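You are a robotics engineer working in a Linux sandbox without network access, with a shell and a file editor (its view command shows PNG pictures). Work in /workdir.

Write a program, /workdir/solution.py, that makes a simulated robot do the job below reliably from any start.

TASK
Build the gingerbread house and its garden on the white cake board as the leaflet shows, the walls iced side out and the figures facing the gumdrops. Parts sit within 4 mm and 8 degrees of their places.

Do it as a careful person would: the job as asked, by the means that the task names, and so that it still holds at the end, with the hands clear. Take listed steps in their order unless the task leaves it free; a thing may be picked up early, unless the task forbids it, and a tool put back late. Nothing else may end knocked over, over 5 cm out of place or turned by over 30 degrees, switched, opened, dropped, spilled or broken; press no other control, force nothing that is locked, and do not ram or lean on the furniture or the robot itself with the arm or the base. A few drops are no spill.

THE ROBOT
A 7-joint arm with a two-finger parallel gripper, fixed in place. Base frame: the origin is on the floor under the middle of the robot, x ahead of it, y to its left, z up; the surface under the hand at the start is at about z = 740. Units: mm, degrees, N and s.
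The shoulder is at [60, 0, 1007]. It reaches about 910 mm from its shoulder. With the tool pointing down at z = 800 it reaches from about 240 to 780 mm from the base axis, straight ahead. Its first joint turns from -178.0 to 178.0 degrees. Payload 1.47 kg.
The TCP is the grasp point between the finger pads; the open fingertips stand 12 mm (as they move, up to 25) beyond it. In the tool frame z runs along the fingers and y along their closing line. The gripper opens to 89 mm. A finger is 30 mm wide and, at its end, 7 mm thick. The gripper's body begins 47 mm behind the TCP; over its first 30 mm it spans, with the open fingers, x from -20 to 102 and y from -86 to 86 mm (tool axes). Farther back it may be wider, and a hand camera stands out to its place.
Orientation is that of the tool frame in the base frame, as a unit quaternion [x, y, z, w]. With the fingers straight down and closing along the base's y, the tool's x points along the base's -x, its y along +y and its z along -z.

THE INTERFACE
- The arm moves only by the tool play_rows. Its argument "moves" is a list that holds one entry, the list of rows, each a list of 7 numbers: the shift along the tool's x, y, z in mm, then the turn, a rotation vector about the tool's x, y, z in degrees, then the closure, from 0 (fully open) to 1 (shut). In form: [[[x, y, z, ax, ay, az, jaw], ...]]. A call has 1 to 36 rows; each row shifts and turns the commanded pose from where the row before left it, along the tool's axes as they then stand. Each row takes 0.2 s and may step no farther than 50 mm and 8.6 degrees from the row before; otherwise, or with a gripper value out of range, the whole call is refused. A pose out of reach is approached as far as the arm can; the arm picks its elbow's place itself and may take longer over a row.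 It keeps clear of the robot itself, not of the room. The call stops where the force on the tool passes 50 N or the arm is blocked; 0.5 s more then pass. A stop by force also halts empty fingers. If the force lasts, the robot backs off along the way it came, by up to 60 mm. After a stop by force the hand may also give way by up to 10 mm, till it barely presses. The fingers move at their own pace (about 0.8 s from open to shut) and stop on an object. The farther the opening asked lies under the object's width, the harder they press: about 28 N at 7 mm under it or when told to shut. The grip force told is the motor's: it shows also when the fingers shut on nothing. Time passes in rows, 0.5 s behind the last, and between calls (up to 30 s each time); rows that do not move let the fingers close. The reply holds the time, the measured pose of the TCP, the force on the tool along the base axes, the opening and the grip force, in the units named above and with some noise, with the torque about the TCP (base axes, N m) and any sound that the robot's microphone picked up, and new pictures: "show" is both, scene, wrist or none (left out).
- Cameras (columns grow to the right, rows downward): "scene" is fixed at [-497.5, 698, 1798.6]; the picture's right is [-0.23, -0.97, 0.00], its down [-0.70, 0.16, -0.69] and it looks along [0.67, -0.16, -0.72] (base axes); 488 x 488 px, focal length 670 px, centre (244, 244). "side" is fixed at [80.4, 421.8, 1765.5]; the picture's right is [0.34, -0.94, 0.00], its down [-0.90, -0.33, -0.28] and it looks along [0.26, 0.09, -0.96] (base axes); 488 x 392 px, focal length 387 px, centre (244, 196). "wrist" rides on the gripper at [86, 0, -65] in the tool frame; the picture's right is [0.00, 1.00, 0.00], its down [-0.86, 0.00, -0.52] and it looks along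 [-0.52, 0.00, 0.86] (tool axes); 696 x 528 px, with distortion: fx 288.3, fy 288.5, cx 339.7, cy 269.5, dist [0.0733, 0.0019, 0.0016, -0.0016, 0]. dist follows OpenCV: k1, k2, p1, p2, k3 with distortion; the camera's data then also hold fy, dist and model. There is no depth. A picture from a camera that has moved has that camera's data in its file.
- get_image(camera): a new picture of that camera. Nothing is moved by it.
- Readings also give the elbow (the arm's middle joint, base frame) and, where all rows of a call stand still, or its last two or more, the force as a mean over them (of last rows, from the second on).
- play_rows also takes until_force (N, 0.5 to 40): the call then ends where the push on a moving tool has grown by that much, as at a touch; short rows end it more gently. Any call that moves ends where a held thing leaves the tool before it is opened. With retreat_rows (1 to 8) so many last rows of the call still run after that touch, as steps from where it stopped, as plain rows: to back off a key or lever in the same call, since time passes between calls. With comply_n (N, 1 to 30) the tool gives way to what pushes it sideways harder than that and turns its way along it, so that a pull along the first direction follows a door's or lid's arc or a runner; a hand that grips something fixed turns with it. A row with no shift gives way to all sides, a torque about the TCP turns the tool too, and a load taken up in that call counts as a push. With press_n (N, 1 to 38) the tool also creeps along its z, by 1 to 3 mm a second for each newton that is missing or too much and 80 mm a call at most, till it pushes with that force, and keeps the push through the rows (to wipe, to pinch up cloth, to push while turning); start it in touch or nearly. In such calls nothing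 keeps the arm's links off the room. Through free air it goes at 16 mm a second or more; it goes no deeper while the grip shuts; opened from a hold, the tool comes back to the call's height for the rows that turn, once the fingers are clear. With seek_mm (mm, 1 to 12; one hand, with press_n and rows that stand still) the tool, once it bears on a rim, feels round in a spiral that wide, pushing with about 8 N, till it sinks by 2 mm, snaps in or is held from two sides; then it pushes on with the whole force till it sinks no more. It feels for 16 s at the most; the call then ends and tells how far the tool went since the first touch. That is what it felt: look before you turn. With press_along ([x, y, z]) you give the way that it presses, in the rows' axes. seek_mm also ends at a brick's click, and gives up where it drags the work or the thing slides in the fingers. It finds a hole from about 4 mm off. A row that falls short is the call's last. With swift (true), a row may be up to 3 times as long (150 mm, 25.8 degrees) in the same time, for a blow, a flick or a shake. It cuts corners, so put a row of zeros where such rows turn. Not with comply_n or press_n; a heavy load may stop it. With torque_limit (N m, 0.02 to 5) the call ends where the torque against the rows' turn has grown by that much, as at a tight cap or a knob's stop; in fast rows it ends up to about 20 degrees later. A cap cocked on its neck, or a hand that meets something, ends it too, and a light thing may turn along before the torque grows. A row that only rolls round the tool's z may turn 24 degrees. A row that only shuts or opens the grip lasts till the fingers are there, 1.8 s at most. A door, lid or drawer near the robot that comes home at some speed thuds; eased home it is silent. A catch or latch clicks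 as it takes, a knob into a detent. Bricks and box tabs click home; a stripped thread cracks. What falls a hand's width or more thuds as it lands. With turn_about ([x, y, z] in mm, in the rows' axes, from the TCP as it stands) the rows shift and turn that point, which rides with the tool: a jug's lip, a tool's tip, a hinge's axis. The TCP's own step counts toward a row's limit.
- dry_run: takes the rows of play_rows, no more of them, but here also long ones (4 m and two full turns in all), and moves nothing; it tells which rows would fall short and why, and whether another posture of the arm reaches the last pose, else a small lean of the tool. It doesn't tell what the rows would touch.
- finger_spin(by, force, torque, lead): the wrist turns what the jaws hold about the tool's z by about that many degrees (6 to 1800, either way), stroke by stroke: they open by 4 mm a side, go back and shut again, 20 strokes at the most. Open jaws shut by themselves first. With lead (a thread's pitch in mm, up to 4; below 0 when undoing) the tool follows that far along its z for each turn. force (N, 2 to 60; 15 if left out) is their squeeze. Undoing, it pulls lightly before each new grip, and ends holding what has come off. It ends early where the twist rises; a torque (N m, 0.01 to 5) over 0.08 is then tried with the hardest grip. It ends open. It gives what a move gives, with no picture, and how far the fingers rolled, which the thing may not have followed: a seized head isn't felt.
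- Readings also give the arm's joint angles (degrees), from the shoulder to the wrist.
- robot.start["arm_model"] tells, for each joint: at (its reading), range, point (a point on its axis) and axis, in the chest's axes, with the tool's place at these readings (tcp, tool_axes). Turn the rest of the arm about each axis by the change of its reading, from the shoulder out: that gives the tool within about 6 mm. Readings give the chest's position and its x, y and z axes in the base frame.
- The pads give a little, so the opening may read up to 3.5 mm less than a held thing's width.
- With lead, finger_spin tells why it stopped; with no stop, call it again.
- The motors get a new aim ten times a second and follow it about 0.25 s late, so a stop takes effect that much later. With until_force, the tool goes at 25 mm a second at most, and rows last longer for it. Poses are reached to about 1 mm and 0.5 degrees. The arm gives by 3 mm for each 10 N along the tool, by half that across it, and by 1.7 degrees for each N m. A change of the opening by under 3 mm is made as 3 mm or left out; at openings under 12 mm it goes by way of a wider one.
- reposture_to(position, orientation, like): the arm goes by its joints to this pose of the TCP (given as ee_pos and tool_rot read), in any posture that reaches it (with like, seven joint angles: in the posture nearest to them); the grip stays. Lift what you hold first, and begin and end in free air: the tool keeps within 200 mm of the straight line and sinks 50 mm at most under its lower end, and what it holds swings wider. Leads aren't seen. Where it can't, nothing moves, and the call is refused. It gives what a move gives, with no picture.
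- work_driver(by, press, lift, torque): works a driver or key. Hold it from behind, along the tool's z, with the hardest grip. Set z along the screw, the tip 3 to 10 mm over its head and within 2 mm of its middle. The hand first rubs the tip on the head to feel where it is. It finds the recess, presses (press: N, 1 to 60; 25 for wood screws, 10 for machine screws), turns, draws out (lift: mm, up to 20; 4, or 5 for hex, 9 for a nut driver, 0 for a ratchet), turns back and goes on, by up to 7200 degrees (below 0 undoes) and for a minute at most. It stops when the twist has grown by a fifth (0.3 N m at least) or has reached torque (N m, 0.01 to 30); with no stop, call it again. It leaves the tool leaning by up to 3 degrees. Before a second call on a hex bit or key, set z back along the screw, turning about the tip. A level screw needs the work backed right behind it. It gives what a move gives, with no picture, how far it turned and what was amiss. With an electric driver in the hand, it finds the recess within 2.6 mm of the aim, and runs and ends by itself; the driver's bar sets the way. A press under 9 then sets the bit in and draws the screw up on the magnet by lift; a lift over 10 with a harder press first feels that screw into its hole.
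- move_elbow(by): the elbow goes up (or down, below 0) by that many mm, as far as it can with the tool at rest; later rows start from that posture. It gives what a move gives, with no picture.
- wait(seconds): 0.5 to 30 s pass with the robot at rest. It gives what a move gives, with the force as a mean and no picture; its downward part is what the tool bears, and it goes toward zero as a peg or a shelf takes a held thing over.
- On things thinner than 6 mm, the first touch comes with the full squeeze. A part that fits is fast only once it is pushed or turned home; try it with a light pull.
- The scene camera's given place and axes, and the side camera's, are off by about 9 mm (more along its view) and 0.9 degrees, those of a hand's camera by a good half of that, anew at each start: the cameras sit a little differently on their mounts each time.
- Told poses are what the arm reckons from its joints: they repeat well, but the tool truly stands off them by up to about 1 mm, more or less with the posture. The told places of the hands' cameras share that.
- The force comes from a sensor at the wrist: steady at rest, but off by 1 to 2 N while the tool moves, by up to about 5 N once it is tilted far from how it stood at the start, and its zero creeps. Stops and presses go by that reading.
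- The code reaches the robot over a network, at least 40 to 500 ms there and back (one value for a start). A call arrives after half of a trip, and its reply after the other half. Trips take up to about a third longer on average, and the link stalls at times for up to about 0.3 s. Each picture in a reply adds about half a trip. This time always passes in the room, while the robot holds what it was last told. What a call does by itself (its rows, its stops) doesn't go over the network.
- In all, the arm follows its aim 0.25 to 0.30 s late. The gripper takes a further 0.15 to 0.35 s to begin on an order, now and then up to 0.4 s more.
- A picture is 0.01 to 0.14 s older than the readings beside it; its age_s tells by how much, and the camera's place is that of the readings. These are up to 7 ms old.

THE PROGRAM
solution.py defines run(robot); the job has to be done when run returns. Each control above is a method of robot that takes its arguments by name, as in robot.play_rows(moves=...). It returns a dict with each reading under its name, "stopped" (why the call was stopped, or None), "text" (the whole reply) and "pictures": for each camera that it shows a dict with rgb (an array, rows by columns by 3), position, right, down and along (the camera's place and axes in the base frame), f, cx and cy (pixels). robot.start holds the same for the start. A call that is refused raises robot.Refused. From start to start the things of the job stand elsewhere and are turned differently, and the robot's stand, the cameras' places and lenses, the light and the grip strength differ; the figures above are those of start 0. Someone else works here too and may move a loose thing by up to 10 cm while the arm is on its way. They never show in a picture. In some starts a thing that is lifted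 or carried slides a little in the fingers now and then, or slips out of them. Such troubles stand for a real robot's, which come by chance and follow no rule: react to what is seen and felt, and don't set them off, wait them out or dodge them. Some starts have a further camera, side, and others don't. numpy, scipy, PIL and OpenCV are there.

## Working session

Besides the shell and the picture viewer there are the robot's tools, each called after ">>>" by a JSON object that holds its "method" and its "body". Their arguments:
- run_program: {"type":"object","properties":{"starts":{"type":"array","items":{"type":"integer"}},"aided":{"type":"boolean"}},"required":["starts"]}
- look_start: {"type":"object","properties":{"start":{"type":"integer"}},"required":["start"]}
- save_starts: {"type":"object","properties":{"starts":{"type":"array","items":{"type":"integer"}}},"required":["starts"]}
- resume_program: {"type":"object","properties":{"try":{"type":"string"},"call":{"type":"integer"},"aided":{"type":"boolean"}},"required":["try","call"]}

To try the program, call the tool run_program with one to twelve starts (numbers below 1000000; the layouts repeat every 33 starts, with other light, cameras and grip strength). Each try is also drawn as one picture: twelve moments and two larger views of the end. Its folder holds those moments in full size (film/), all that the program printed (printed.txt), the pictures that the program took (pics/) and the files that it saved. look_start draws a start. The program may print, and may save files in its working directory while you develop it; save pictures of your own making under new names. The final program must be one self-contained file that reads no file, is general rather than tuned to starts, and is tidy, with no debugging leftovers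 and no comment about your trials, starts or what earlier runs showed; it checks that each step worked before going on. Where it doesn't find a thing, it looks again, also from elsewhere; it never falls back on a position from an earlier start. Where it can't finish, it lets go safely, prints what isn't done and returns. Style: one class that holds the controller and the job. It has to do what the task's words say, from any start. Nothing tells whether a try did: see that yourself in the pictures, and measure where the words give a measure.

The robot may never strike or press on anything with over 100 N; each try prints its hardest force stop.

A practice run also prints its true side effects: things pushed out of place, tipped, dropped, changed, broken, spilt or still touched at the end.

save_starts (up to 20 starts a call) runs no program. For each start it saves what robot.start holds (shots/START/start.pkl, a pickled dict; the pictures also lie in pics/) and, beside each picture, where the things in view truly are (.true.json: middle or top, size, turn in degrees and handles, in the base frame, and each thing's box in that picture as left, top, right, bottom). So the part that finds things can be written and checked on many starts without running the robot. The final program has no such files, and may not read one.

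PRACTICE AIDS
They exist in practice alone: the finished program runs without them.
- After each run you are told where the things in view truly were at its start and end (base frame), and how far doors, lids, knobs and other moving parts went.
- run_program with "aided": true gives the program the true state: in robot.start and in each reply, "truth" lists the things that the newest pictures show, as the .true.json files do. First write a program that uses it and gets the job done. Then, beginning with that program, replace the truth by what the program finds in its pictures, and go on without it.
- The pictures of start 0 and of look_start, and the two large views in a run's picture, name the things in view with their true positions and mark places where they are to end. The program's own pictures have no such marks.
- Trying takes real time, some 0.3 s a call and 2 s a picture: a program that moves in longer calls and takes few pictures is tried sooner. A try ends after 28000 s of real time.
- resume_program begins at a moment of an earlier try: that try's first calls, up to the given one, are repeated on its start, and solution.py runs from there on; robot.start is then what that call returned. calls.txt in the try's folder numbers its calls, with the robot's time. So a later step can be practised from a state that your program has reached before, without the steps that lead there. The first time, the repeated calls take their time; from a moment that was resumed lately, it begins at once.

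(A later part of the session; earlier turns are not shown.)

```bash
cd /workdir && ls && wc -l src/*.py && cat src/a_core.py
```

```text
base.py
build.py
dev.py
fit.py
he6.npy
inspect2.py
inspect_starts.py
lg.sh
pics
rep.py
runs
shots
show.py
solution.py
src
start0
t1.py
t10.py
t11.py
t12.py
t13.py
t14.py
t15.py
t16.py
t17.py
t18.py
t19.py
t2.py
t3.py
t4.py
t5.py
t6.py
t7.py
t8.py
t9.py
v
   432 src/a_core.py
   419 src/b_ctl.py
   534 src/c_job.py
   488 src/x_joints.py
   474 src/x_shapes.py
    34 src/x_survey.py
    24 src/z_debug.py
  2405 total
"""Builds the gingerbread house and its garden on the cake board, as the leaflet shows.

Every thing on the table has a small solid model. The models are fitted to the edges in the hand
camera's pictures, and they tell what is hidden from view and where the hand may go.
Poses are 4 x 4 matrices. Units: mm, degrees, N.
"""
import functools
import itertools
import math
from types import SimpleNamespace as Record

import cv2
import numpy as np
from numpy.linalg import inv, norm
from scipy.spatial import ConvexHull
from scipy.spatial.transform import Rotation

UP = np.array([0.0, 0.0, 1.0])
FLAT = (9, 9, 0, 0, 0, 5)      # the slack of a fit for a thing that lies flat


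# ---------------------------------------------------------------- poses

def pose(x=0.0, y=0.0, z=0.0, rx=0.0, ry=0.0, rz=0.0):
    """The pose with this shift and this rotation vector."""
    T = np.eye(4)
    T[:3, :3] = cv2.Rodrigues(np.radians([rx, ry, rz], dtype=float))[0]
    T[:3, 3] = x, y, z
    return T


def spin(T):
    """The rotation vector of a pose."""
    return np.degrees(Rotation.from_matrix(T[:3, :3]).as_rotvec())


def at(point, T):
    """The pose T, brought to this point without turning it."""
    T = T.copy()
    T[:3, 3] = point
    return T


def about(point, T):
    """The turn T, made about this point."""
    return pose(*point) @ T @ pose(*np.negative(point))


def carry(T, points):
    return np.asarray(points) @ T[:3, :3].T + T[:3, 3]


def unit(v):
    return v / np.sqrt((v * v).sum(axis=-1, keepdims=True) + 1e-18)


def cross(a, b):
    """The cross product of two single vectors; much quicker than numpy's."""
    return np.array([a[1] * b[2] - a[2] * b[1], a[2] * b[0] - a[0] * b[2], a[0] * b[1] - a[1] * b[0]])


def angle(a, b):
    return math.degrees(math.atan2(math.hypot(*cross(a, b)), np.dot(a, b)))


def swing(a, b):
    """The shortest turn that takes the direction a to the direction b."""
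    return pose(0, 0, 0, *(unit(cross(a, b)) * angle(a, b)))


def bearing(v):
    return np.degrees(np.arctan2(v[1], v[0]))


def wrap(degrees):
    return (degrees + 180) % 360 - 180


def downward(side, pitch=0.0, roll=0.0):
    """Fingers down with the camera toward the bearing `side`; pitch raises the camera."""
    return pose(rz=side) @ pose(rx=180) @ pose(ry=pitch) @ pose(rx=roll)


def level(T):
    """The pose T, set upright."""
    return at(T[:3, 3], swing(T[:3, 2], UP) @ T)


# ---------------------------------------------------------------- shapes
# An edge sample is five vectors: point, tangent, outward direction, and the two faces' normals.

def samples(starts, ends, outward, first, second, spacing):
    rows = []
    for a, b, *rest in zip(*(np.reshape(v, (-1, 3)) for v in (starts, ends, outward, first, second))):
        count = max(1, int(norm(b - a) / spacing))
        rows += [[a + (b - a) * (k + 0.5) / count, unit(b - a), *rest] for k in range(count)]
    return np.array(rows)


def loft(rings, spacing=2.0):
    """The edge samples of a solid given as a stack of counter-clockwise rings."""
    ahead = np.roll(rings, -1, axis=1)
    sides = unit(np.cross((ahead - rings)[:-1] + (ahead - rings)[1:], rings[1:] - rings[:-1]))
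    cap = np.broadcast_to(unit(rings[-1].mean(0) - rings[0].mean(0)), rings[:1].shape)
    faces = np.concatenate([-cap, sides, cap])
    return np.concatenate([samples(a, b, unit(m + n), m, n, spacing) for a, b, m, n in (
        (rings, ahead, faces[:-1], faces[1:]), (rings[:-1], rings[1:], np.roll(sides, 1, axis=1), sides))])


def rim(outline, sign=1, spacing=4.0):
    """The edge samples of a top face's outline (of a hole in it with sign -1): they always show."""
    ahead = np.roll(outline, -1, axis=0)
    up = np.broadcast_to(UP, outline.shape)
    return samples(outline, ahead, sign * unit(np.cross(ahead - outline, UP)), up, -up, spacing)


def rectangle(x, y, width, depth, z=0.0):
    return np.array([(x + i * width / 2, y + j * depth / 2, z) for i, j in ((-1, -1), (1, -1), (1, 1), (-1, 1))])


def circle(x, y, radius, z=0.0, count=28):
    a = np.arange(count) * 2 * np.pi / count
    return np.stack([x + radius * np.cos(a), y + radius * np.sin(a), np.full(count, z)], axis=1)


def block(width, depth, bottom, top, x=0.0, y=0.0):
    return np.array([rectangle(x, y, width, depth, z) for z in (bottom, top)])


def lathe(*profile):
    return np.array([circle(0, 0, radius, z) for radius, z in profile])


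def cutout(*half):
    """A symmetric biscuit that stands in the x-z plane with its iced side toward -y."""
    outline = list(half) + [(-x, z) for x, z in reversed(half) if x > 0.01]
    return np.array([[(x, y, z) for x, z in outline] for y in (3.5, -3.5)], dtype=float)


def arc(x, z, radius, first, last):
    return [(x + radius * np.cos(a), z + radius * np.sin(a)) for a in np.radians(np.arange(first, last + 1, 15))]


def planes(points):
    """The faces of the convex hull, as rows (normal, offset)."""
    faces = ConvexHull(np.reshape(points, (-1, 3))).equations
    return faces[np.unique(faces.round(3) + 0.0, axis=0, return_index=True)[1]]


def shape(kind, paint, solids, edges=None):
    corners = np.concatenate([s.reshape(-1, 3) for s in solids])
    middle = (corners.min(0) + corners.max(0)) / 2
    return Record(kind=kind, paint=paint, solids=solids, corners=corners, middle=middle,
                  radius=norm(corners - middle, axis=1).max(),
                  hulls=[planes(s[:, ::2] if s.shape[1] == 28 else s) for s in solids],
                  edges=np.concatenate([loft(s) for s in solids]) if edges is None else edges)


def base(paint, width, depth, holes=(), extras=()):
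    """A 16 mm plate with its origin in the middle of its top face."""
    edges = np.concatenate([rim(rectangle(0, 0, width, depth)), *holes])
    return shape("base", paint, [block(width, depth, -16, 0), *extras], edges)


def biscuit(*half):
    return shape("biscuit", "ginger", [cutout(*half)])


def mirrored(*places):
    return [(sign * x, y) for x, y in places for sign in (-1, 1)]


BOARD = base("white", 260, 220, [
    rim(rectangle(0, 40, 111, 108), -1, 3), rim(rectangle(0, 40, 95, 92), 1, 3),
    *(rim(rectangle(x, y, 27, 8), -1, 2.5) for x, y in mirrored((103, 25), (92, -50))),
    *(rim(circle(x, y, 6.45, count=16), -1) for x, y in mirrored((36, -52), (110, 88))),
    *(rim(circle(x, -90, 10.2, count=16), -1) for x in range(-100, 101, 50))])
RACK = base("wood", 250, 270)
TRAY = base("wood", 250, 270, extras=[block(10, 24, 0, 12, x, -71) for x in (-80, 0)])
LEAFLET_FACE = np.array([(-210, 0, 0), (210, 0, 0), (210, 158, 253), (-210, 158, 253)], dtype=float)
LEAFLET = shape("leaflet", "wood", [np.array([LEAFLET_FACE, LEAFLET_FACE * (1, 0, 0) + (0, 160, 0)])],
                rim(LEAFLET_FACE, spacing=6.0))
GABLE = biscuit((55, 0), (55, 49.5), (69.1, 58.5), (75.1, 64.7), (70.1, 69.1), (63.9, 62), (0, 116.3))
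WALL = biscuit((45, 0), (45, 66))
TREE = biscuit((13, 0), (13, 19), (23, 19), (23, 20.5), (11.8, 38.6), (17.9, 38.6), (17.9, 40), (7.7, 56.4), (11.8, 56.4),
               (11.8, 58), (0.7, 78.8))
MAN = biscuit((13, 0), (13, 13), (17.7, 14.2), (17.7, 21), (9.6, 35.3), (21.2, 35.3), (22.7, 36.8), (22.7, 43.8), (7.7, 47.8),
              *arc(0, 56.7, 10.8, -45, 90))
SNOWMAN = biscuit((13, 0), (13, 13.6), *arc(0, 28.9, 19.9, -30, 60), *arc(0, 55.9, 13, -45, 90))
SLAB = shape("slab", "ginger", [block(128, 82, 0, 6), lathe((11, 6), (11, 20), (6, 23))], loft(block(128, 82, 0, 6)))
POST = shape("post", "candy", [lathe((5.2, 0), (6, 1), (6, 59), (5.2, 60))])
RIDGE = shape("ridge", "candy", [lathe((5.2, -60), (6, -59), (6, 59), (5.2, 60))[..., [2, 0, 1]]])
GUMDROP = shape("gumdrop", None, [lathe((8.5, -9.5), (9.5, -8), (9.2, 1.5), (7.8, 7), (5.5, 10.5))])
SCALLOPS = np.array([(x, y - 10 * abs(np.sin(np.pi * x / 20)), 6.7) for x in range(-60, 61, 2) for y in (-22, -5, 12, 29)])

# Colours as (log red/green, log blue/green), with the board taken as white.
PAINTS = {"ginger": (0.56, -0.8), "red": (1.05, -0.06), "yellow": (0.17, -1.2), "green": (-0.7, -0.63),
          "orange": (0.6, -0.92), "purple": (0.45, 0.7)}

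# The leaflet's steps: each part's name and shape, the stand and seat that hold it, and its place on the board.
PEAK = pose(0, 40, 106.3)
STEPS = [
    ("door gable", GABLE, "rack", pose(-42, 35, -10), pose(0, -10, -10)),
    ("back gable", GABLE, "rack", pose(-42, 105, -10), pose(0, 90, -10, rz=180)),
    ("left wall", WALL, "rack", pose(64, -35, -10), pose(-51.5, 40, -10, rz=-90)),
    ("right wall", WALL, "rack", pose(-64, -35, -10), pose(51.5, 40, -10, rz=90)),
    ("right roof slab", SLAB, None, None, PEAK @ pose(rz=90) @ pose(rx=40) @ pose(y=-42.8)),
    ("left roof slab", SLAB, None, None, PEAK @ pose(rz=-90) @ pose(rx=40) @ pose(y=-42.8)),
    ("ridge stick", RIDGE, "tray", pose(-40, -71, 12), PEAK @ pose(z=6.5, rz=90)),
    ("back left post", POST, "tray", pose(95, -39, -11), pose(-110, 88, -10)),
    ("back right post", POST, "tray", pose(95, 9, -11), pose(110, 88, -10)),
    ("front left post", POST, "tray", pose(95, 57, -11), pose(-36, -52, -10)),
    ("front right post", POST, "tray", pose(95, 105, -11), pose(36, -52, -10)),
    ("left tree", TREE, "rack", pose(92, 35, -10), pose(-103, 25, -10)),
    ("right tree", TREE, "rack", pose(92, 105, -10), pose(103, 25, -10)),
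    ("man", MAN, "rack", pose(50, -100, -10), pose(-92, -50, -10)),
    ("snowman", SNOWMAN, "rack", pose(-50, -100, -10), pose(92, -50, -10)),
    *((f"{colour} gumdrop", GUMDROP, None, None, pose(50 * k - 100, -90, 6.5))
      for k, colour in enumerate(("red", "yellow", "green", "orange", "purple")))]

# For each kind of part: its width, the opening that holds it softly, the least grip force that will do,
# the opening on the way to it, and the slack of its fit. Openings under 6 mm bring the full squeeze, which
# snaps gingerbread.
HANDLING = {
    "biscuit": Record(width=7, squeeze=6.02, firm=2.2, opening=20, slack=(4, 4, 2, 3, 0.4, 2)),
    "slab": Record(width=22, squeeze=19.2, firm=4.0, opening=34, slack=(6, 6, 4, 4, 4, 6)),
    "ridge": Record(width=12, squeeze=9.7, firm=4.0, opening=22, slack=(6, 6, 2, 0, 2, 5)),
    "post": Record(width=12, squeeze=9.7, firm=4.0, opening=23, slack=(4, 4, 2, 2, 2, 0)),
    "gumdrop": Record(width=18.5, squeeze=16.2, firm=3.0, opening=27, slack=(4, 4, 4, 25, 25, 0))}


# ---------------------------------------------------------------- the hand

OPEN = 88.8
LENS = np.array([86.0, 0.0, -65.0])


def fingertip(gap):
    """How far the fingertips stand beyond the tool point at this opening."""
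    return 12 - 42.04 + np.sqrt(55.0 ** 2 - (35.465 - (OPEN - gap) / 2) ** 2)


def skin(corners, spacing):
    """Points all over the convex hull of these corners."""
    points = []
    for a, b, c in corners[ConvexHull(corners).simplices]:
        n = int(max(norm(a - b), norm(b - c), norm(c - a)) / spacing) + 1
        i, j = np.triu_indices(n + 1)
        points.append(a + np.outer(i, b - a) / n + np.outer(j - i, c - a) / n)
    points = np.concatenate(points)
    keep = np.unique(np.round(points / spacing * 1.3), axis=0, return_index=True)[1]
    return np.concatenate([corners, points[keep]])


@functools.lru_cache(maxsize=None)
def gripper(gap):
    """The hand at this opening, in the tool frame: the fingers' hulls, and points (x, y, z, slack) on all of it."""
    pad, tip = gap / 2, fingertip(gap)
    finger = [(pad, tip), (pad + 7, tip), (pad + 35, tip - 57), (pad + 30, tip - 70), (pad, tip - 50)]
    links = [(pad + 4, tip - 42), (pad + 36, tip - 58), (pad + 34, tip - 70), (48, -92), (12, -76)]
    near = [np.array([(x, sign * y, z) for y, z in outline for x in (-half, half)])
            for outline, half in ((finger, 16), (links, 20)) for sign in (-1, 1)]
    far = [np.concatenate([rectangle(0, 0, 44, 60, -52), *block(76, 104, -160, -95)]),
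           block(30, 36, -128, -86, x=-48), block(32, 44, -108, -68, x=94),
           np.concatenate([rectangle(35, 0, 4, 30, -115), rectangle(35, 0, 4, 30, -135), *block(4, 30, -108, -90, x=85)]),
           lathe((48, -300), (48, -160))]
    points = [np.insert(skin(s.reshape(-1, 3), spacing), 3, slack, axis=1)
              for solids, spacing, slack in ((near[:2], 4, 0), (near[2:], 7, 2), (far[:4], 10, 4), (far[4:], 25, 10))
              for s in solids]
    return Record(hulls=[planes(s) for s in near + far[:1]], points=np.concatenate(points))


# ---------------------------------------------------------------- pictures

def project(view, points):
    """Pixels of these points; those behind the camera land far outside the picture."""
    c = (points - view.pose[:3, 3]) @ view.pose[:3, :3]
    depth = np.maximum(c[..., 2], 1e-3)
    x, y = np.clip(c[..., 0] / depth, -4, 4), np.clip(c[..., 1] / depth, -4, 4)
    k1, k2, p1, p2, k3 = view.dist
    r = x * x + y * y
    gain = 1 + r * (k1 + r * (k2 + r * k3))
    u = x * gain + 2 * p1 * x * y + p2 * (r + 2 * x * x)
    v = y * gain + p1 * (r + 2 * y * y) + 2 * p2 * x * y
    return np.stack([u * view.lens[0, 0] + view.lens[0, 2], v * view.lens[1, 1] + view.lens[1, 2]], axis=-1)


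def rays(view, pixels):
    flat = cv2.undistortPoints(np.reshape(pixels, (-1, 1, 2)).astype(float), view.lens, view.dist)[:, 0]
    return unit(np.insert(flat, 2, 1, axis=1) @ view.pose[:3, :3].T)


def read(view, pixels):
    """The colours at a 2-d array of pixels."""
    return cv2.remap(view.rgb, pixels.astype(np.float32), None, cv2.INTER_CUBIC, borderMode=cv2.BORDER_REPLICATE)


def framed(view, pixels, border=6):
    height, width = view.rgb.shape[:2]
    return np.all((pixels > border) & (pixels < (width - border, height - border)), axis=-1)


def chroma(rgb):
    logs = np.log(np.maximum(rgb, 0) + 6)
    return logs[..., ::2] - logs[..., 1:2]


def likeness(rgb, paint):
    """A measure that is higher on a thing of this paint than on what is around it."""
    if paint in ("white", "wood"):
        return np.log(np.maximum(rgb[..., 2 if paint == "white" else 0], 0) + 6)
    if paint == "candy":
        return np.minimum(chroma(rgb) @ (0.5, 1.5), 0.25)
    a, b = unit(np.array(PAINTS[paint]))
    return np.minimum(chroma(rgb) @ (a, b), norm(PAINTS[paint])) - 1.5 * abs(chroma(rgb) @ (-b, a))


def crosses(starts, ends, faces):
    """Whether each line from a start to its end runs through the convex solid."""
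    a = starts @ faces[:, :3].T + faces[:, 3]
    b = ends @ faces[:, :3].T + faces[:, 3]
    share = a / np.where(a == b, 1e-9, a - b)
    enters = np.where(a > 0, np.where(b < 0, share, 2), 0).max(axis=-1)
    leaves = np.where(b > 0, np.where(a < 0, share, -1), 1).min(axis=-1)
    return enters < leaves


def outline(edges, T, view):
    """The edge samples that make up the outline of a thing at the pose T in this view."""
    sight = carry(inv(T), view.pose[:3, 3]) - edges[:, 0]
    return edges[np.sum(sight * edges[:, 3], axis=1) * np.sum(sight * edges[:, 4], axis=1) < 0]


def stencil(view, solids, T):
    """The pixels that these solids cover at the pose T."""
    mask = np.zeros(view.rgb.shape[:2], np.uint8)
    for rings in solids:
        rings = np.round(8 * project(view, carry(T, rings))).astype(np.int32)
        ahead = np.roll(rings, -1, axis=1)
        for face in [rings[0], rings[-1], *np.stack([rings[:-1], ahead[:-1], ahead[1:], rings[1:]], axis=2).reshape(-1, 4, 2)]:
            cv2.fillPoly(mask, [face], 1, shift=3)
    return mask


def trace(view, edges, T):
    """The pixel of each edge sample, and the outward normal of its edge in the picture."""
    pixels, ahead, away = (project(view, carry(T, edges[:, 0] + 0.2 * edges[:, k] * bool(k))) for k in range(3))
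    normal = unit(ahead - pixels)[:, ::-1] * (1, -1)
    return pixels, normal * np.where(np.sum(normal * (away - pixels), axis=1) < 0, -1, 1)[:, None]


def find_edges(view, pixels, normal, paint, reach):
    """Looks up to `reach` pixels along each normal for the edge of a thing: gives its offset and its contrast."""
    along = normal[:, ::-1] * (1, -1)
    steps = np.arange(-reach - 2.5, reach + 2.6, 0.5)
    line = pixels[:, None] + steps[:, None] * normal[:, None]
    colours = np.mean([read(view, line + side * along[:, None]) for side in (-1, 0, 1)], axis=0)
    tone = likeness(colours, paint)
    drop = (tone[:, :-10] + tone[:, 2:-8] - tone[:, 8:-2] - tone[:, 10:]) / 2
    slope = norm(colours[:, 5:-3] - colours[:, 3:-5], axis=2)
    left, top, right = slope[:, :-2], slope[:, 1:-1], slope[:, 2:]
    merit = np.clip(drop, 0, 0.6) * np.sqrt(top) * ((top >= left) & (top > right))
    index = np.arange(len(pixels)), np.argmax(merit * np.exp(-0.5 * (steps[5:-5] / reach) ** 2), axis=1)
    fraction = 0.25 * (left - right)[index] / np.minimum((left + right - 2 * top)[index], -1e-6)
    return steps[5:-5][index[1]] + fraction, drop[index] * (merit[index] > 0)


def misfit(found, view, T):
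    """How many pixels each edge sample of a thing at the pose T lies off the edge that was found for it."""
    return np.sum((project(view, carry(T, found.points)) - found.pixels) * found.normal, axis=1)


def adjust(errors, x, slack, scale):
    """Robust least squares for x, whose entries are held near zero by the standard deviations `slack`."""
    x = x.copy()
    free = np.flatnonzero(slack)
    r = errors(x)
    J = np.stack([(errors(x + 0.02 * np.eye(len(x))[i]) - r) / 0.02 for i in free], axis=1)
    prior, step = 1 / np.square(slack)[free], np.zeros(len(free))
    for width in (2 * scale, scale, scale, scale):
        weights = 0.5 / (1 + ((r + J @ step) / width) ** 2) / max(1.0, width)
        step = -np.linalg.solve((J.T * weights) @ J + np.diag(prior), (J.T * weights) @ r + prior * x[free])
    x[free] += step
    return x


def cheapest(options, surcharge, usual=0.0):
    """The best of the (cost, option) pairs once each has had its surcharge added; (inf, None) if none will do.

    The search ends where an option would need less than the usual surcharge to win."""
    best, least = None, np.inf
    for cost, option in sorted(options, key=lambda pair: pair[0]):
        if cost + usual >= least:
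            break
        total = cost + surcharge(option)
        if total < least:
            best, least = option, total
    return least, best


def leg(start, end, twist, step=40.0, turn=7.5):
    """The poses from start to end; the hand rolls by `twist` on the way."""
    lean, other = (spin(swing(-UP, T[:3, 2])) for T in (start, end))
    first = side_of(start)
    count = int(max(norm((end - start)[:3, 3]) / step, np.hypot(twist, norm(other - lean)) / turn)) + 1
    return [pose(*(start + t * (end - start))[:3, 3], *(lean + t * (other - lean))) @ downward(first + t * twist)
            for t in np.arange(1, count + 1) / count]


def side_of(T):
    """The bearing of the hand's camera, with the hand's lean taken out."""
    return bearing((swing(T[:3, 2], -UP) @ T)[:3, 0])


def blobs(view, paint, mask=0):
    """The patches of this paint in a picture: middle pixel, area and how round each is."""
    tone = likeness(cv2.GaussianBlur(view.rgb, (0, 0), 0.8), paint)
    patch = ((tone > 0.62 * norm(PAINTS[paint])) & (mask == 0)).astype(np.uint8)
    found = []
    for contour in cv2.findContours(cv2.morphologyEx(patch, cv2.MORPH_OPEN, np.ones((3, 3))),
                                    cv2.RETR_EXTERNAL, cv2.CHAIN_APPROX_NONE)[0]:
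        m = cv2.moments(cv2.convexHull(contour))
        if m["m00"] > 20:
            found.append((np.array([m["m10"], m["m01"]]) / m["m00"], m["m00"],
                          cv2.contourArea(contour) / (np.pi * cv2.minEnclosingCircle(contour)[1] ** 2)))
    return found


def meeting_point(lines, near):
    """The point nearest to the lines (origin, direction); `near` settles what they leave open."""
    across = [np.eye(3) - np.outer(direction, direction) for _, direction in lines]
    return np.linalg.solve(sum(across) + 0.01 * np.eye(3), sum(M @ line[0] for M, line in zip(across, lines)) + 0.01 * near)
```

```bash
cd /workdir && cat src/b_ctl.py
```

```text
class Builder:
    """The controller and the job."""

    def __init__(self, robot):
        self.robot = robot
        self.shoulder = np.add(robot.start["chest position"], robot.start["arm_model"]["point"][1])
        self.table = 740.0
        self.floor = self.table + 275      # the hand stays above this; it is lowered once the table is mapped
        self.lens_error = np.eye(4)        # the hand camera's true pose within its told pose
        self.gains = {}                    # each camera's white balance
        self.things = []
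        self.held = self.hold = None       # the thing in the fingers, and its pose in the tool frame
        self.gap = OPEN                    # the opening asked for
        self.note(robot.start)
        self.aim = self.tool               # the commanded pose
        self.board = self.add("board", BOARD)
        self.rack = self.add("rack", RACK)
        self.tray = self.add("tray", TRAY)
        self.leaflet = self.add("leaflet", LEAFLET)
        self.parts = [self.add(*step) for step in STEPS]

    # ------------------------------------------------------------ the model of the table

    def add(self, name, form, stand=None, seat=None, goal=None):
        thing = Record(name=name, shape=form, kind=form.kind, paint=form.paint or name.split()[0], pose=None,
                       on=stand and getattr(self, stand), seat=seat, goal=goal, done=False)
        self.things.append(thing)
        return thing

    def put(self, thing, T):
        """Sets the pose of a thing (None: unknown); what stands on it goes along."""
        for other in self.things:
            if other.on is thing and T is not None:
                self.put(other, T @ (other.seat if thing.pose is None else inv(thing.pose) @ other.pose))
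        thing.pose = T
        if T is not None:
            corners = carry(T, thing.shape.corners)
            thing.low, thing.high = corners.min(0), corners.max(0)
            thing.hulls = [faces @ inv(T) for faces in thing.shape.hulls]

    def known(self, *but):
        return [t for t in self.things if t.pose is not None and not any(t is other for other in but)]

    @staticmethod
    def middle(thing):
        return carry(thing.pose, thing.shape.middle)

    def hidden(self, points, eye, thing=None, view=None):
        """Which points are out of sight from the eye, or seen against something of the thing's own paint."""
        out = np.zeros(len(points), bool)
        beyond = points + 150 * unit(points - eye)
        for other in self.known(thing):
            alike = thing is not None and other.paint == thing.paint != "wood"
            margin = -1.0 if other.kind == "base" else 1.5
            for faces in other.hulls:
                out |= crosses(beyond if alike else points, eye, faces - (0, 0, 0, margin))
        if view is not None:
            back = inv(view.tool)
            for faces in gripper(round(view.gap)).hulls:
                out |= crosses(points, eye, faces @ back - (0, 0, 0, 1.5))
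        return out

    def clearance(self, T, gap, but=(), load=None):
        """The least distance (up to 25 mm) from the hand and its load to the things on the table."""
        points = gripper(round(gap)).points
        if load is not None:
            points = np.concatenate([points, np.insert(load, 3, 0, axis=1)])
        arm = self.posture(T)
        slack = np.append(points[:, 3], [60] * 5)
        points = np.concatenate([carry(T, points[:, :3]), np.linspace(arm.wrist, arm.elbow, 5)])
        least = min(25.0, np.min(points[:, 2] - slack) - self.floor)
        low, high = (points - slack[:, None]).T.copy(), (points + slack[:, None]).T.copy()
        for thing in self.known(self.held, *but):
            near = np.all((low < thing.high[:, None] + least) & (high > thing.low[:, None] - least), axis=0)
            if near.any():
                for faces in thing.hulls:
                    least = min(least, np.min((points[near] @ faces[:, :3].T + faces[:, 3]).max(1) - slack[near]))
        return least

    # ------------------------------------------------------------ the arm

    def posture(self, T):
        """The arm's shape for this tool pose, with the elbow up."""
        z = T[:3, 2]
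        hub = T[:3, 3] - 247 * z - self.shoulder
        level_axis = unit(cross(UP, hub))
        forearm = unit(hub) + 0.3 * cross(level_axis, unit(hub))
        for _ in range(3):
            offset = unit(forearm - (forearm @ z) * z)
            wrist = hub - 76 * offset
            span = norm(wrist)
            along = wrist / span
            below = unit(along * along[2] - UP)
            dip = np.arccos(min(1.0, (span ** 2 + 351.2 ** 2 - 297.7 ** 2) / (2 * 351.2 * span)))
            forearm = np.cos(dip + 0.2225) * along + np.sin(dip + 0.2225) * below
        return Record(span=span, bend=angle(forearm, z), roll=angle(cross(forearm, z), level_axis),
                      twist=angle(offset, T[:3, 0]), wrist=self.shoulder + wrist,
                      elbow=self.shoulder + wrist - 351.2 * (np.cos(dip) * along + np.sin(dip) * below))

    def strain(self, T):
        """The cost of a tool pose: zero where it is easy for the arm, infinite where the arm can't take it."""
        arm = self.posture(T)
        excess = ((arm.span - 600) / 42, (230 - arm.span) / 70, (35 - arm.bend) / 23, (arm.bend - 125) / 30,
                  (arm.roll - 55) / 45, (arm.twist - 120) / 42, (abs(self.twist(T)) - 125) / 40)
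        return np.inf if max(excess) > 1 else 2 * sum(max(0, e) ** 2 for e in excess)

    def twist(self, T):
        """How far the hand is rolled from the middle of the last joint's range."""
        twist = wrap(side_of(T) - bearing(T[:3, 3] - 247 * T[:3, 2] - self.shoulder))
        if T is self.aim:
            return wrap(twist + self.reply["joint angles"][6]) - self.reply["joint angles"][6]
        return twist

    def path(self, waypoints, step=40.0, turn=7.5):
        poses, start = [], self.aim
        for end in waypoints:
            roll = self.twist(end) - self.twist(start)
            poses += leg(start, end, roll + wrap(side_of(end) - side_of(start) - roll), step, turn)
            start = end
        return poses

    def note(self, reply):
        self.reply = reply
        self.tool = pose(*reply["ee_pos"], *Rotation.from_quat(reply["tool_rot"]).as_rotvec(degrees=True))
        if self.held is not None:
            self.put(self.held, self.tool @ self.hold)

    def play(self, poses, show="none", **options):
        """Runs through the poses. Gives False where a wanted touch ended the move early.

        The robot rounds each row, so the rows are rounded here and each makes up for the one before."""
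        for first in range(0, len(poses), 36):
            rows, aims = [], [self.aim]
            for T in poses[first:first + 36]:
                step = inv(aims[-1]) @ T
                rows.append([*step[:3, 3].round(1).tolist(), *spin(step).round(2).tolist(), float(1 - self.gap / OPEN)])
                aims.append(aims[-1] @ pose(*rows[-1][:6]))
            self.note(self.robot.play_rows(moves=[rows], show=show if first + 36 >= len(poses) else "none", **options))
            self.calls += 1  #D
            self.aim, stopped = aims[-1], self.reply["stopped"]
            self.watch()  #D
            if self.held is not None and self.reply["grip_force"] < 0.5:
                self.log("LOST", stopped, self.extra(), self.reply["finger_gap"], self.reply["grip_force"])  #D
                self.aim, self.held = self.tool, None
                raise RuntimeError("it slipped out of the fingers")
            if stopped or "out of reach" in self.reply["text"]:
                self.aim = self.tool
                if "until_force" not in options or not stopped: self.log("STOP", stopped, self.extra())  #D
                if stopped and "until_force" in options:
                    return False
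                raise RuntimeError(f"a move was cut short: {stopped or 'out of reach'}")
            if self.extra(): self.log("TEXT", self.extra())  #D
        error = inv(self.aim) @ self.tool
        if norm(error[:3, 3]) > 2.5: self.log("OFF", error[:3, 3], spin(error), self.reply["joint angles"])  #D
        if not any(rows[-1][:6]):
            self.aim = self.aim @ pose(*(0.25 * error[:3, 3]), *(0.25 * spin(error)))
        return True

    def move(self, *waypoints, step=40.0, rest=1, **options):
        poses = self.path(waypoints, step)
        return self.play(poses + poses[-1:] * rest, **options)

    def within_reach(self, T):
        """The pose, drawn toward the robot as far as the arm needs."""
        for _ in range(30):
            if self.posture(T).span < 630:
                break
            T = pose(*(10 * unit((self.shoulder - T[:3, 3]) * (1, 1, 0)))) @ T
        return T

    def travel(self, goal, **options):
        """Goes to the goal by the lowest way that stays clear of everything."""
        load = None if self.held is None else carry(self.hold, self.held.shape.edges[::3, 0])
        wanted = min(20.0, *(self.clearance(T, self.gap, load=load) - 0.5 for T in (self.aim, goal)))
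        top = max(self.aim[2, 3], goal[2, 3])
        best, widest = None, -np.inf
        for rise in (None, 0, 30, 60, 100, 150, 200, 250):
            way = [goal] if rise is None else [self.within_reach(at((*T[:2, 3], top + rise), T))
                                               for T in (self.aim, goal)] + [goal]
            room = 0.0
            for T in self.path(way, 15.0):
                ends = min(norm((T - end)[:3, 3]) for end in (self.aim, goal))
                clearance = self.clearance(T, self.gap, load=load)
                blocked = clearance < min(wanted, 2.0) - 0.5 or self.posture(T).span > 644
                room = -np.inf if blocked else min(room, clearance - min(20.0, wanted + ends / 6))
                if room <= widest:
                    break
            if room > widest:
                best, widest = way, room
            if room == 0:
                break
        if widest < 0: self.log("tight way", widest, wanted)  #D
        if best is None:
            raise RuntimeError("there is no clear way")
        self.move(*best, **options)

    def tidy_arm(self):
        """Brings the elbow back up, and unwinds the shoulder in free air where it has wound itself round."""
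        def wound():
            return abs(self.reply["joint angles"][2]) > 70

        if wound() or self.posture(self.tool).elbow[2] - self.reply["elbow"][2] > 12:
            self.log("elbow", self.reply["joint angles"])  #D
            self.note(self.robot.move_elbow(by=200))
            self.log("elbow", self.reply["joint angles"], self.extra())  #D
            self.aim = self.tool
        if wound():
            above = at((*self.aim[:2, 3], self.table + 400), self.aim)
            self.travel(self.within_reach(above))
            joints = self.reply["joint angles"]
            like = [bearing(self.posture(self.tool).wrist - self.shoulder), 0, 0, joints[3], 0, joints[5], -self.twist(self.aim)]
            self.note(self.robot.reposture_to(position=self.reply["ee_pos"], orientation=self.reply["tool_rot"],
                                              like=[float(joint) for joint in like]))
            self.log("unwound", self.reply["joint angles"], self.extra())  #D
            self.aim = self.tool

    def set_gap(self, gap):
        self.gap = gap
        self.play([self.aim])

    # ------------------------------------------------------------ seeing

    def view(self, camera, picture):
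        told = np.eye(4)
        u, _, v = np.linalg.svd(np.transpose([picture["right"], picture["down"], picture["along"]]))
        told[:3, :3], told[:3, 3] = u @ v, picture["position"]
        lens = np.array([[picture["f"], 0, picture["cx"]], [0, picture.get("fy", picture["f"]), picture["cy"]], [0, 0, 1]])
        self.shots += 1; self.counts[camera] = self.counts.get(camera, -1) + 1  #D
        return Record(camera=camera, told=told, pose=told @ self.lens_error if camera == "wrist" else told,
                      number=self.counts[camera],  #D
                      lens=lens, dist=np.array(picture.get("dist", np.zeros(5)), float), tool=self.tool,
                      gap=self.reply["finger_gap"],
                      rgb=(picture["rgb"] * self.gains.get(camera, 1.0)).astype(np.float32))

    def snap(self, camera="wrist"):
        return self.view(camera, self.robot.get_image(camera=camera)["pictures"][camera])

    def view_from(self, T):
        self.travel(T, rest=2, show="wrist")
        return self.latest()

    def latest(self):
        return self.view("wrist", self.reply["pictures"]["wrist"])

    def look(self, point, distance, toward=UP, like=None, earlier=(), thing=None):
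        """A picture of the point from about this distance and direction, and from elsewhere than the earlier views."""
        like = self.aim if like is None else like
        spots = [(u, v) for u in (0, -0.35, 0.35, -0.7, 0.7) for v in (-0.15, -0.45)]
        sights = unit(np.array([(-0.52 - 0.855 * v, u, 0.855 - 0.52 * v) for u, v in spots]))
        size = np.degrees(np.arctan2(thing.shape.radius, distance)) if thing else 0
        spill = [max(0, size + np.degrees(np.arctan(max(abs(u) * 0.8, -v))) - 40) / 4 for u, v in spots]
        options = []
        for R in [like] + [downward(side, *lean) for side in range(0, 360, 30)
                           for lean in ((0, 0), (20, 0), (35, 0), (-15, 0), (10, 25), (10, -25))]:
            turning = norm(spin(inv(like) @ R)) / 70
            for (u, v), outside, sight in zip(spots, spill, sights @ R[:3, :3].T):
                cost = turning + 2 * u * u + abs(v) + outside + angle(-sight, toward) / 12
                cost += sum(max(0, 35 - angle(sight, point - view.pose[:3, 3])) / 8 for view in earlier)
                options += [(cost + 2.5 * (far - 1), at(point - sight * distance * far - R[:3, :3] @ LENS, R))
                            for far in (1, 1.3, 1.7, 2.3)]

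        def surcharge(T):
            strain = self.strain(T)
            if strain == np.inf or self.clearance(T, self.gap) < 16:
                return np.inf
            blocked = self.hidden(np.array([point + UP]), carry(T, LENS), thing)[0]
            return 2 * strain + max(0, self.posture(T).roll - 25) / 20 + 4 * blocked

        _, best = cheapest(options, surcharge)
        if best is None:
            raise RuntimeError("there is no place to look from")
        if abs(self.reply["joint angles"][2]) > 60:
            self.tidy_arm()
        return self.view_from(best)

    def match(self, thing, T, view, reach):
        """The thing's visible edge samples, and where the picture shows them."""
        edges = outline(thing.shape.edges, T, view)
        pixels, normal = trace(view, edges, T)
        seen = framed(view, pixels) & ~self.hidden(carry(T, edges[:, 0]), view.pose[:3, 3], thing, view)
        if thing.kind == "biscuit":
            columns, rows = np.round(pixels + 2.5 * normal)[seen].astype(int).T
            seen[seen] = stencil(view, thing.shape.solids, T)[rows, columns] == 0
        if not seen.any():
            return None
        points, pixels, normal = edges[seen, 0], pixels[seen], normal[seen]
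        offset, contrast = find_edges(view, pixels, normal, thing.paint, reach)
        good = contrast > 0.08
        return Record(view=view, points=points[good], normal=normal[good], count=len(points),
                      pixels=(pixels + normal * offset[:, None])[good], hits=np.sum(good / (1 + offset ** 4)))

    def fit(self, thing, views, slack, start=None, reach=6, axes=None):
        """Fits a thing to the views, within the slack along and about the given axes (else its own).

        Gives its pose and the share of its visible outline that lies on edges in the pictures."""
        start = thing.pose if start is None else start
        axes = start if axes is None else axes
        within, x, score = inv(axes) @ start, np.zeros(6), 0.0
        for reach in (reach, reach // 2 + 1, min(reach, 3), 2, 2):
            found = [m for view in views if (m := self.match(thing, axes @ pose(*x) @ within, view, reach))]
            if sum(len(m.points) for m in found) < 10:
                return start, 0.0
            score = sum(m.hits for m in found) / (sum(m.count for m in found) + 5)
            x = adjust(lambda x: np.concatenate([misfit(m, m.view, axes @ pose(*x) @ within) for m in found]),
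                       x, np.array(slack, float), reach / 5)
        self.draw(thing, axes @ pose(*x) @ within, found, x, score)  #D
        return axes @ pose(*x) @ within, score

    def sweep(self, thing, views, around, radius, turns, step):
        """Tries every shift within the radius and each of these turns about the vertical; gives the best poses."""
        inner = int(radius / step)
        outer = inner + int(norm(thing.shape.corners, axis=1).max() / step) + 2
        ground = around[:2, 3] + step * np.moveaxis(np.mgrid[-outer:outer + 1, -outer:outer + 1], 0, 2)

        @functools.lru_cache(maxsize=None)
        def slopes(number, height):
            pixels = project(views[number], np.insert(ground, 2, height, axis=2))
            tone = cv2.GaussianBlur(likeness(read(views[number], pixels), thing.paint).astype(np.float32), (0, 0), 0.8)
            slope = np.array(np.gradient(tone))
            return slope / (norm(slope, axis=0) + 0.05) * framed(views[number], pixels, 2)

        results = []
        for turn in turns:
            T = at(around[:3, 3], pose(rz=turn) @ around)
            total, count = np.zeros((2 * inner + 1, 2 * inner + 1), np.float32), 0
            for number, view in enumerate(views):
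                edges = outline(thing.shape.edges, T, view)
                edges = edges[::len(edges) // 130 + 1]
                points = carry(T, edges[:, 0])
                normals = np.cross(points - view.pose[:3, 3], edges[:, 1] @ T[:3, :3].T)
                normals = unit(normals[:, :2] * np.sum(normals * (edges[:, 2] @ T[:3, :3].T), axis=1)[:, None])
                cells = np.round((points[:, :2] - around[:2, 3]) / step).astype(int) + outer
                for (i, j), height, (a, b) in zip(cells, points[:, 2], normals.astype(np.float32)):
                    slope = slopes(number, 2 * round(height / 2))[:, i - inner:i + inner + 1, j - inner:j + inner + 1]
                    total -= a * slope[0] + b * slope[1]
                count += len(edges)
            best = np.unravel_index(np.argmax(total), total.shape)
            results.append((total.max() / count, pose(*(np.subtract(best, inner) * step)) @ T))
        return [T for _, T in sorted(results, key=lambda result: -result[0])]

    def search(self, thing, views, around, radius, turns, step, slack=FLAT):
        """Sweeps for a thing and fits the likeliest poses. Gives the best pose and its score."""
        return max((self.fit(thing, views, slack, T) for T in self.sweep(thing, views, around, radius, turns, step)[:3]),
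                   key=lambda result: result[1])

    # ------------------------------------------------------------ the survey

    def find_board(self):
        """Finds the board in the fixed cameras' pictures, else by panning the hand camera over the table."""
        ahead = pose(*(self.shoulder[:2] + (380, 0)), self.table + 16)
        guesses = [self.search(self.board, [self.view(camera, picture)], ahead, 620, range(0, 360, 3), 5)
                   for camera, picture in self.robot.start["pictures"].items()]
        self.log("guesses", [(T[:2, 3], round(bearing(T[:3, 0])), round(s, 2)) for T, s in guesses])  #D
        places = [T[:3, 3] for T, _ in sorted(guesses, key=lambda guess: -guess[1])]
        places += [carry(pose(rz=turn), ahead[:3, 3]) for turn in (0, 45, -45, 90, -90)]
        twist = self.twist(self.aim)
        above = (*self.aim[:2, 3], max(self.aim[2, 3], self.floor + 45))
        self.move(self.within_reach(at(above, pose(rz=np.clip(twist, -90, 90) - twist) @ self.aim)))
        self.tidy_arm()
        for place in places:
            view = self.look(place, 380, like=downward(bearing(place - self.shoulder), 15))
            T, score = self.search(self.board, [view], pose(*place), 250, range(0, 360, 3), 4, (9, 9, 9, 1, 1, 5))
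            self.log("board", T[:3, 3], bearing(T[:3, 0]), score)  #D
            if score > 0.55:
                self.put(self.board, T)
                return view
        raise RuntimeError("the board was not found")

    def find_stands(self, views):
        """Finds the leaflet behind the board, the rack to its left and the tray to its right."""
        for thing, place, seen in ((self.leaflet, (175, 170, -16), (175, 190, 0)),
                                   (self.tray, (290, -20, 0), (290, -20, 0)), (self.rack, (-290, -20, 0), (-290, -20, 0))):
            around, own = level(self.board.pose) @ pose(*place), []
            for attempt in range(4):
                own.append(self.look(carry(self.board.pose, seen), 380, earlier=own))
                T, score = self.search(thing, views + own, around, 150, np.arange(-25, 26, 2), 4, (9, 9, 4, 0, 0, 5))
                self.log(thing.name, (inv(self.board.pose) @ T)[:3, 3], bearing((inv(self.board.pose) @ T)[:3, 0]), score)  #D
                if score > 0.4:
                    break
            else:
                raise RuntimeError(f"the {thing.name} was not found")
            self.put(thing, T)
            views = views + own
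        return views

    def calibrate(self, far_views):
        """Finds how the hand camera truly sits, from these views of the board and from close ones all round."""
        centre = self.board.pose[:3, 3]
        out = bearing(centre - self.shoulder)
        views = list(far_views)
        for side, pitch, distance in ((115, 0, 215), (60, 30, 190), (10, -10, 240), (-50, 25, 190), (-115, 0, 215),
                                      (-90, 30, 200)):
            like = downward(out + side, pitch)
            views.append(self.look(centre, distance, toward=like[:3, :3] @ (0.39, 0, -0.92), like=like))
        start, x = level(self.board.pose), np.zeros(12)

        def seen(view, x):
            return Record(**{**vars(view), "pose": view.told @ pose(*x[6:])})

        for reach in (12, 8, 5, 3, 2, 2):
            found = [m for view in views if (m := self.match(self.board, start @ pose(*x[:6]), seen(view, x), reach))]
            x = adjust(lambda x: np.concatenate([misfit(m, seen(m.view, x), start @ pose(*x[:6])) for m in found]),
                       x, np.array((9, 9, 9, 0, 0, 3, 6, 6, 6, 1, 1, 1.0)), reach / 5)
        self.log("calibration", x, [round(m.hits / m.count, 2) for m in found])  #D
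        if sum(m.hits for m in found) < 0.6 * sum(m.count for m in found):
            raise RuntimeError("the board is not where it was")
        self.lens_error = pose(*x[6:])
        self.put(self.board, start @ pose(*x[:6]))
        self.floor = self.table = self.board.pose[2, 3] - 16
        top = carry(self.board.pose, np.insert(np.mgrid[-120:121:8, -100:101:8].reshape(2, -1).T, 2, 0, axis=1))
        white = np.median(np.concatenate([read(view, project(seen(view, x), top)[None])[0] for view in views[-6:]]), axis=0)
        self.gains["wrist"] = white[1] / white
        self.log("white", white, self.board.pose[:3, 3], bearing(self.board.pose[:3, 0]))  #D
        far_views = [seen(view, x) for view in far_views]
        for thing, height in ((self.leaflet, 0), (self.rack, 16), (self.tray, 16)):
            start = at((*thing.pose[:2, 3], self.table + height), level(thing.pose))
            self.put(thing, self.fit(thing, far_views, (9, 9, 1, 0, 0, 3), start, 8)[0])
```

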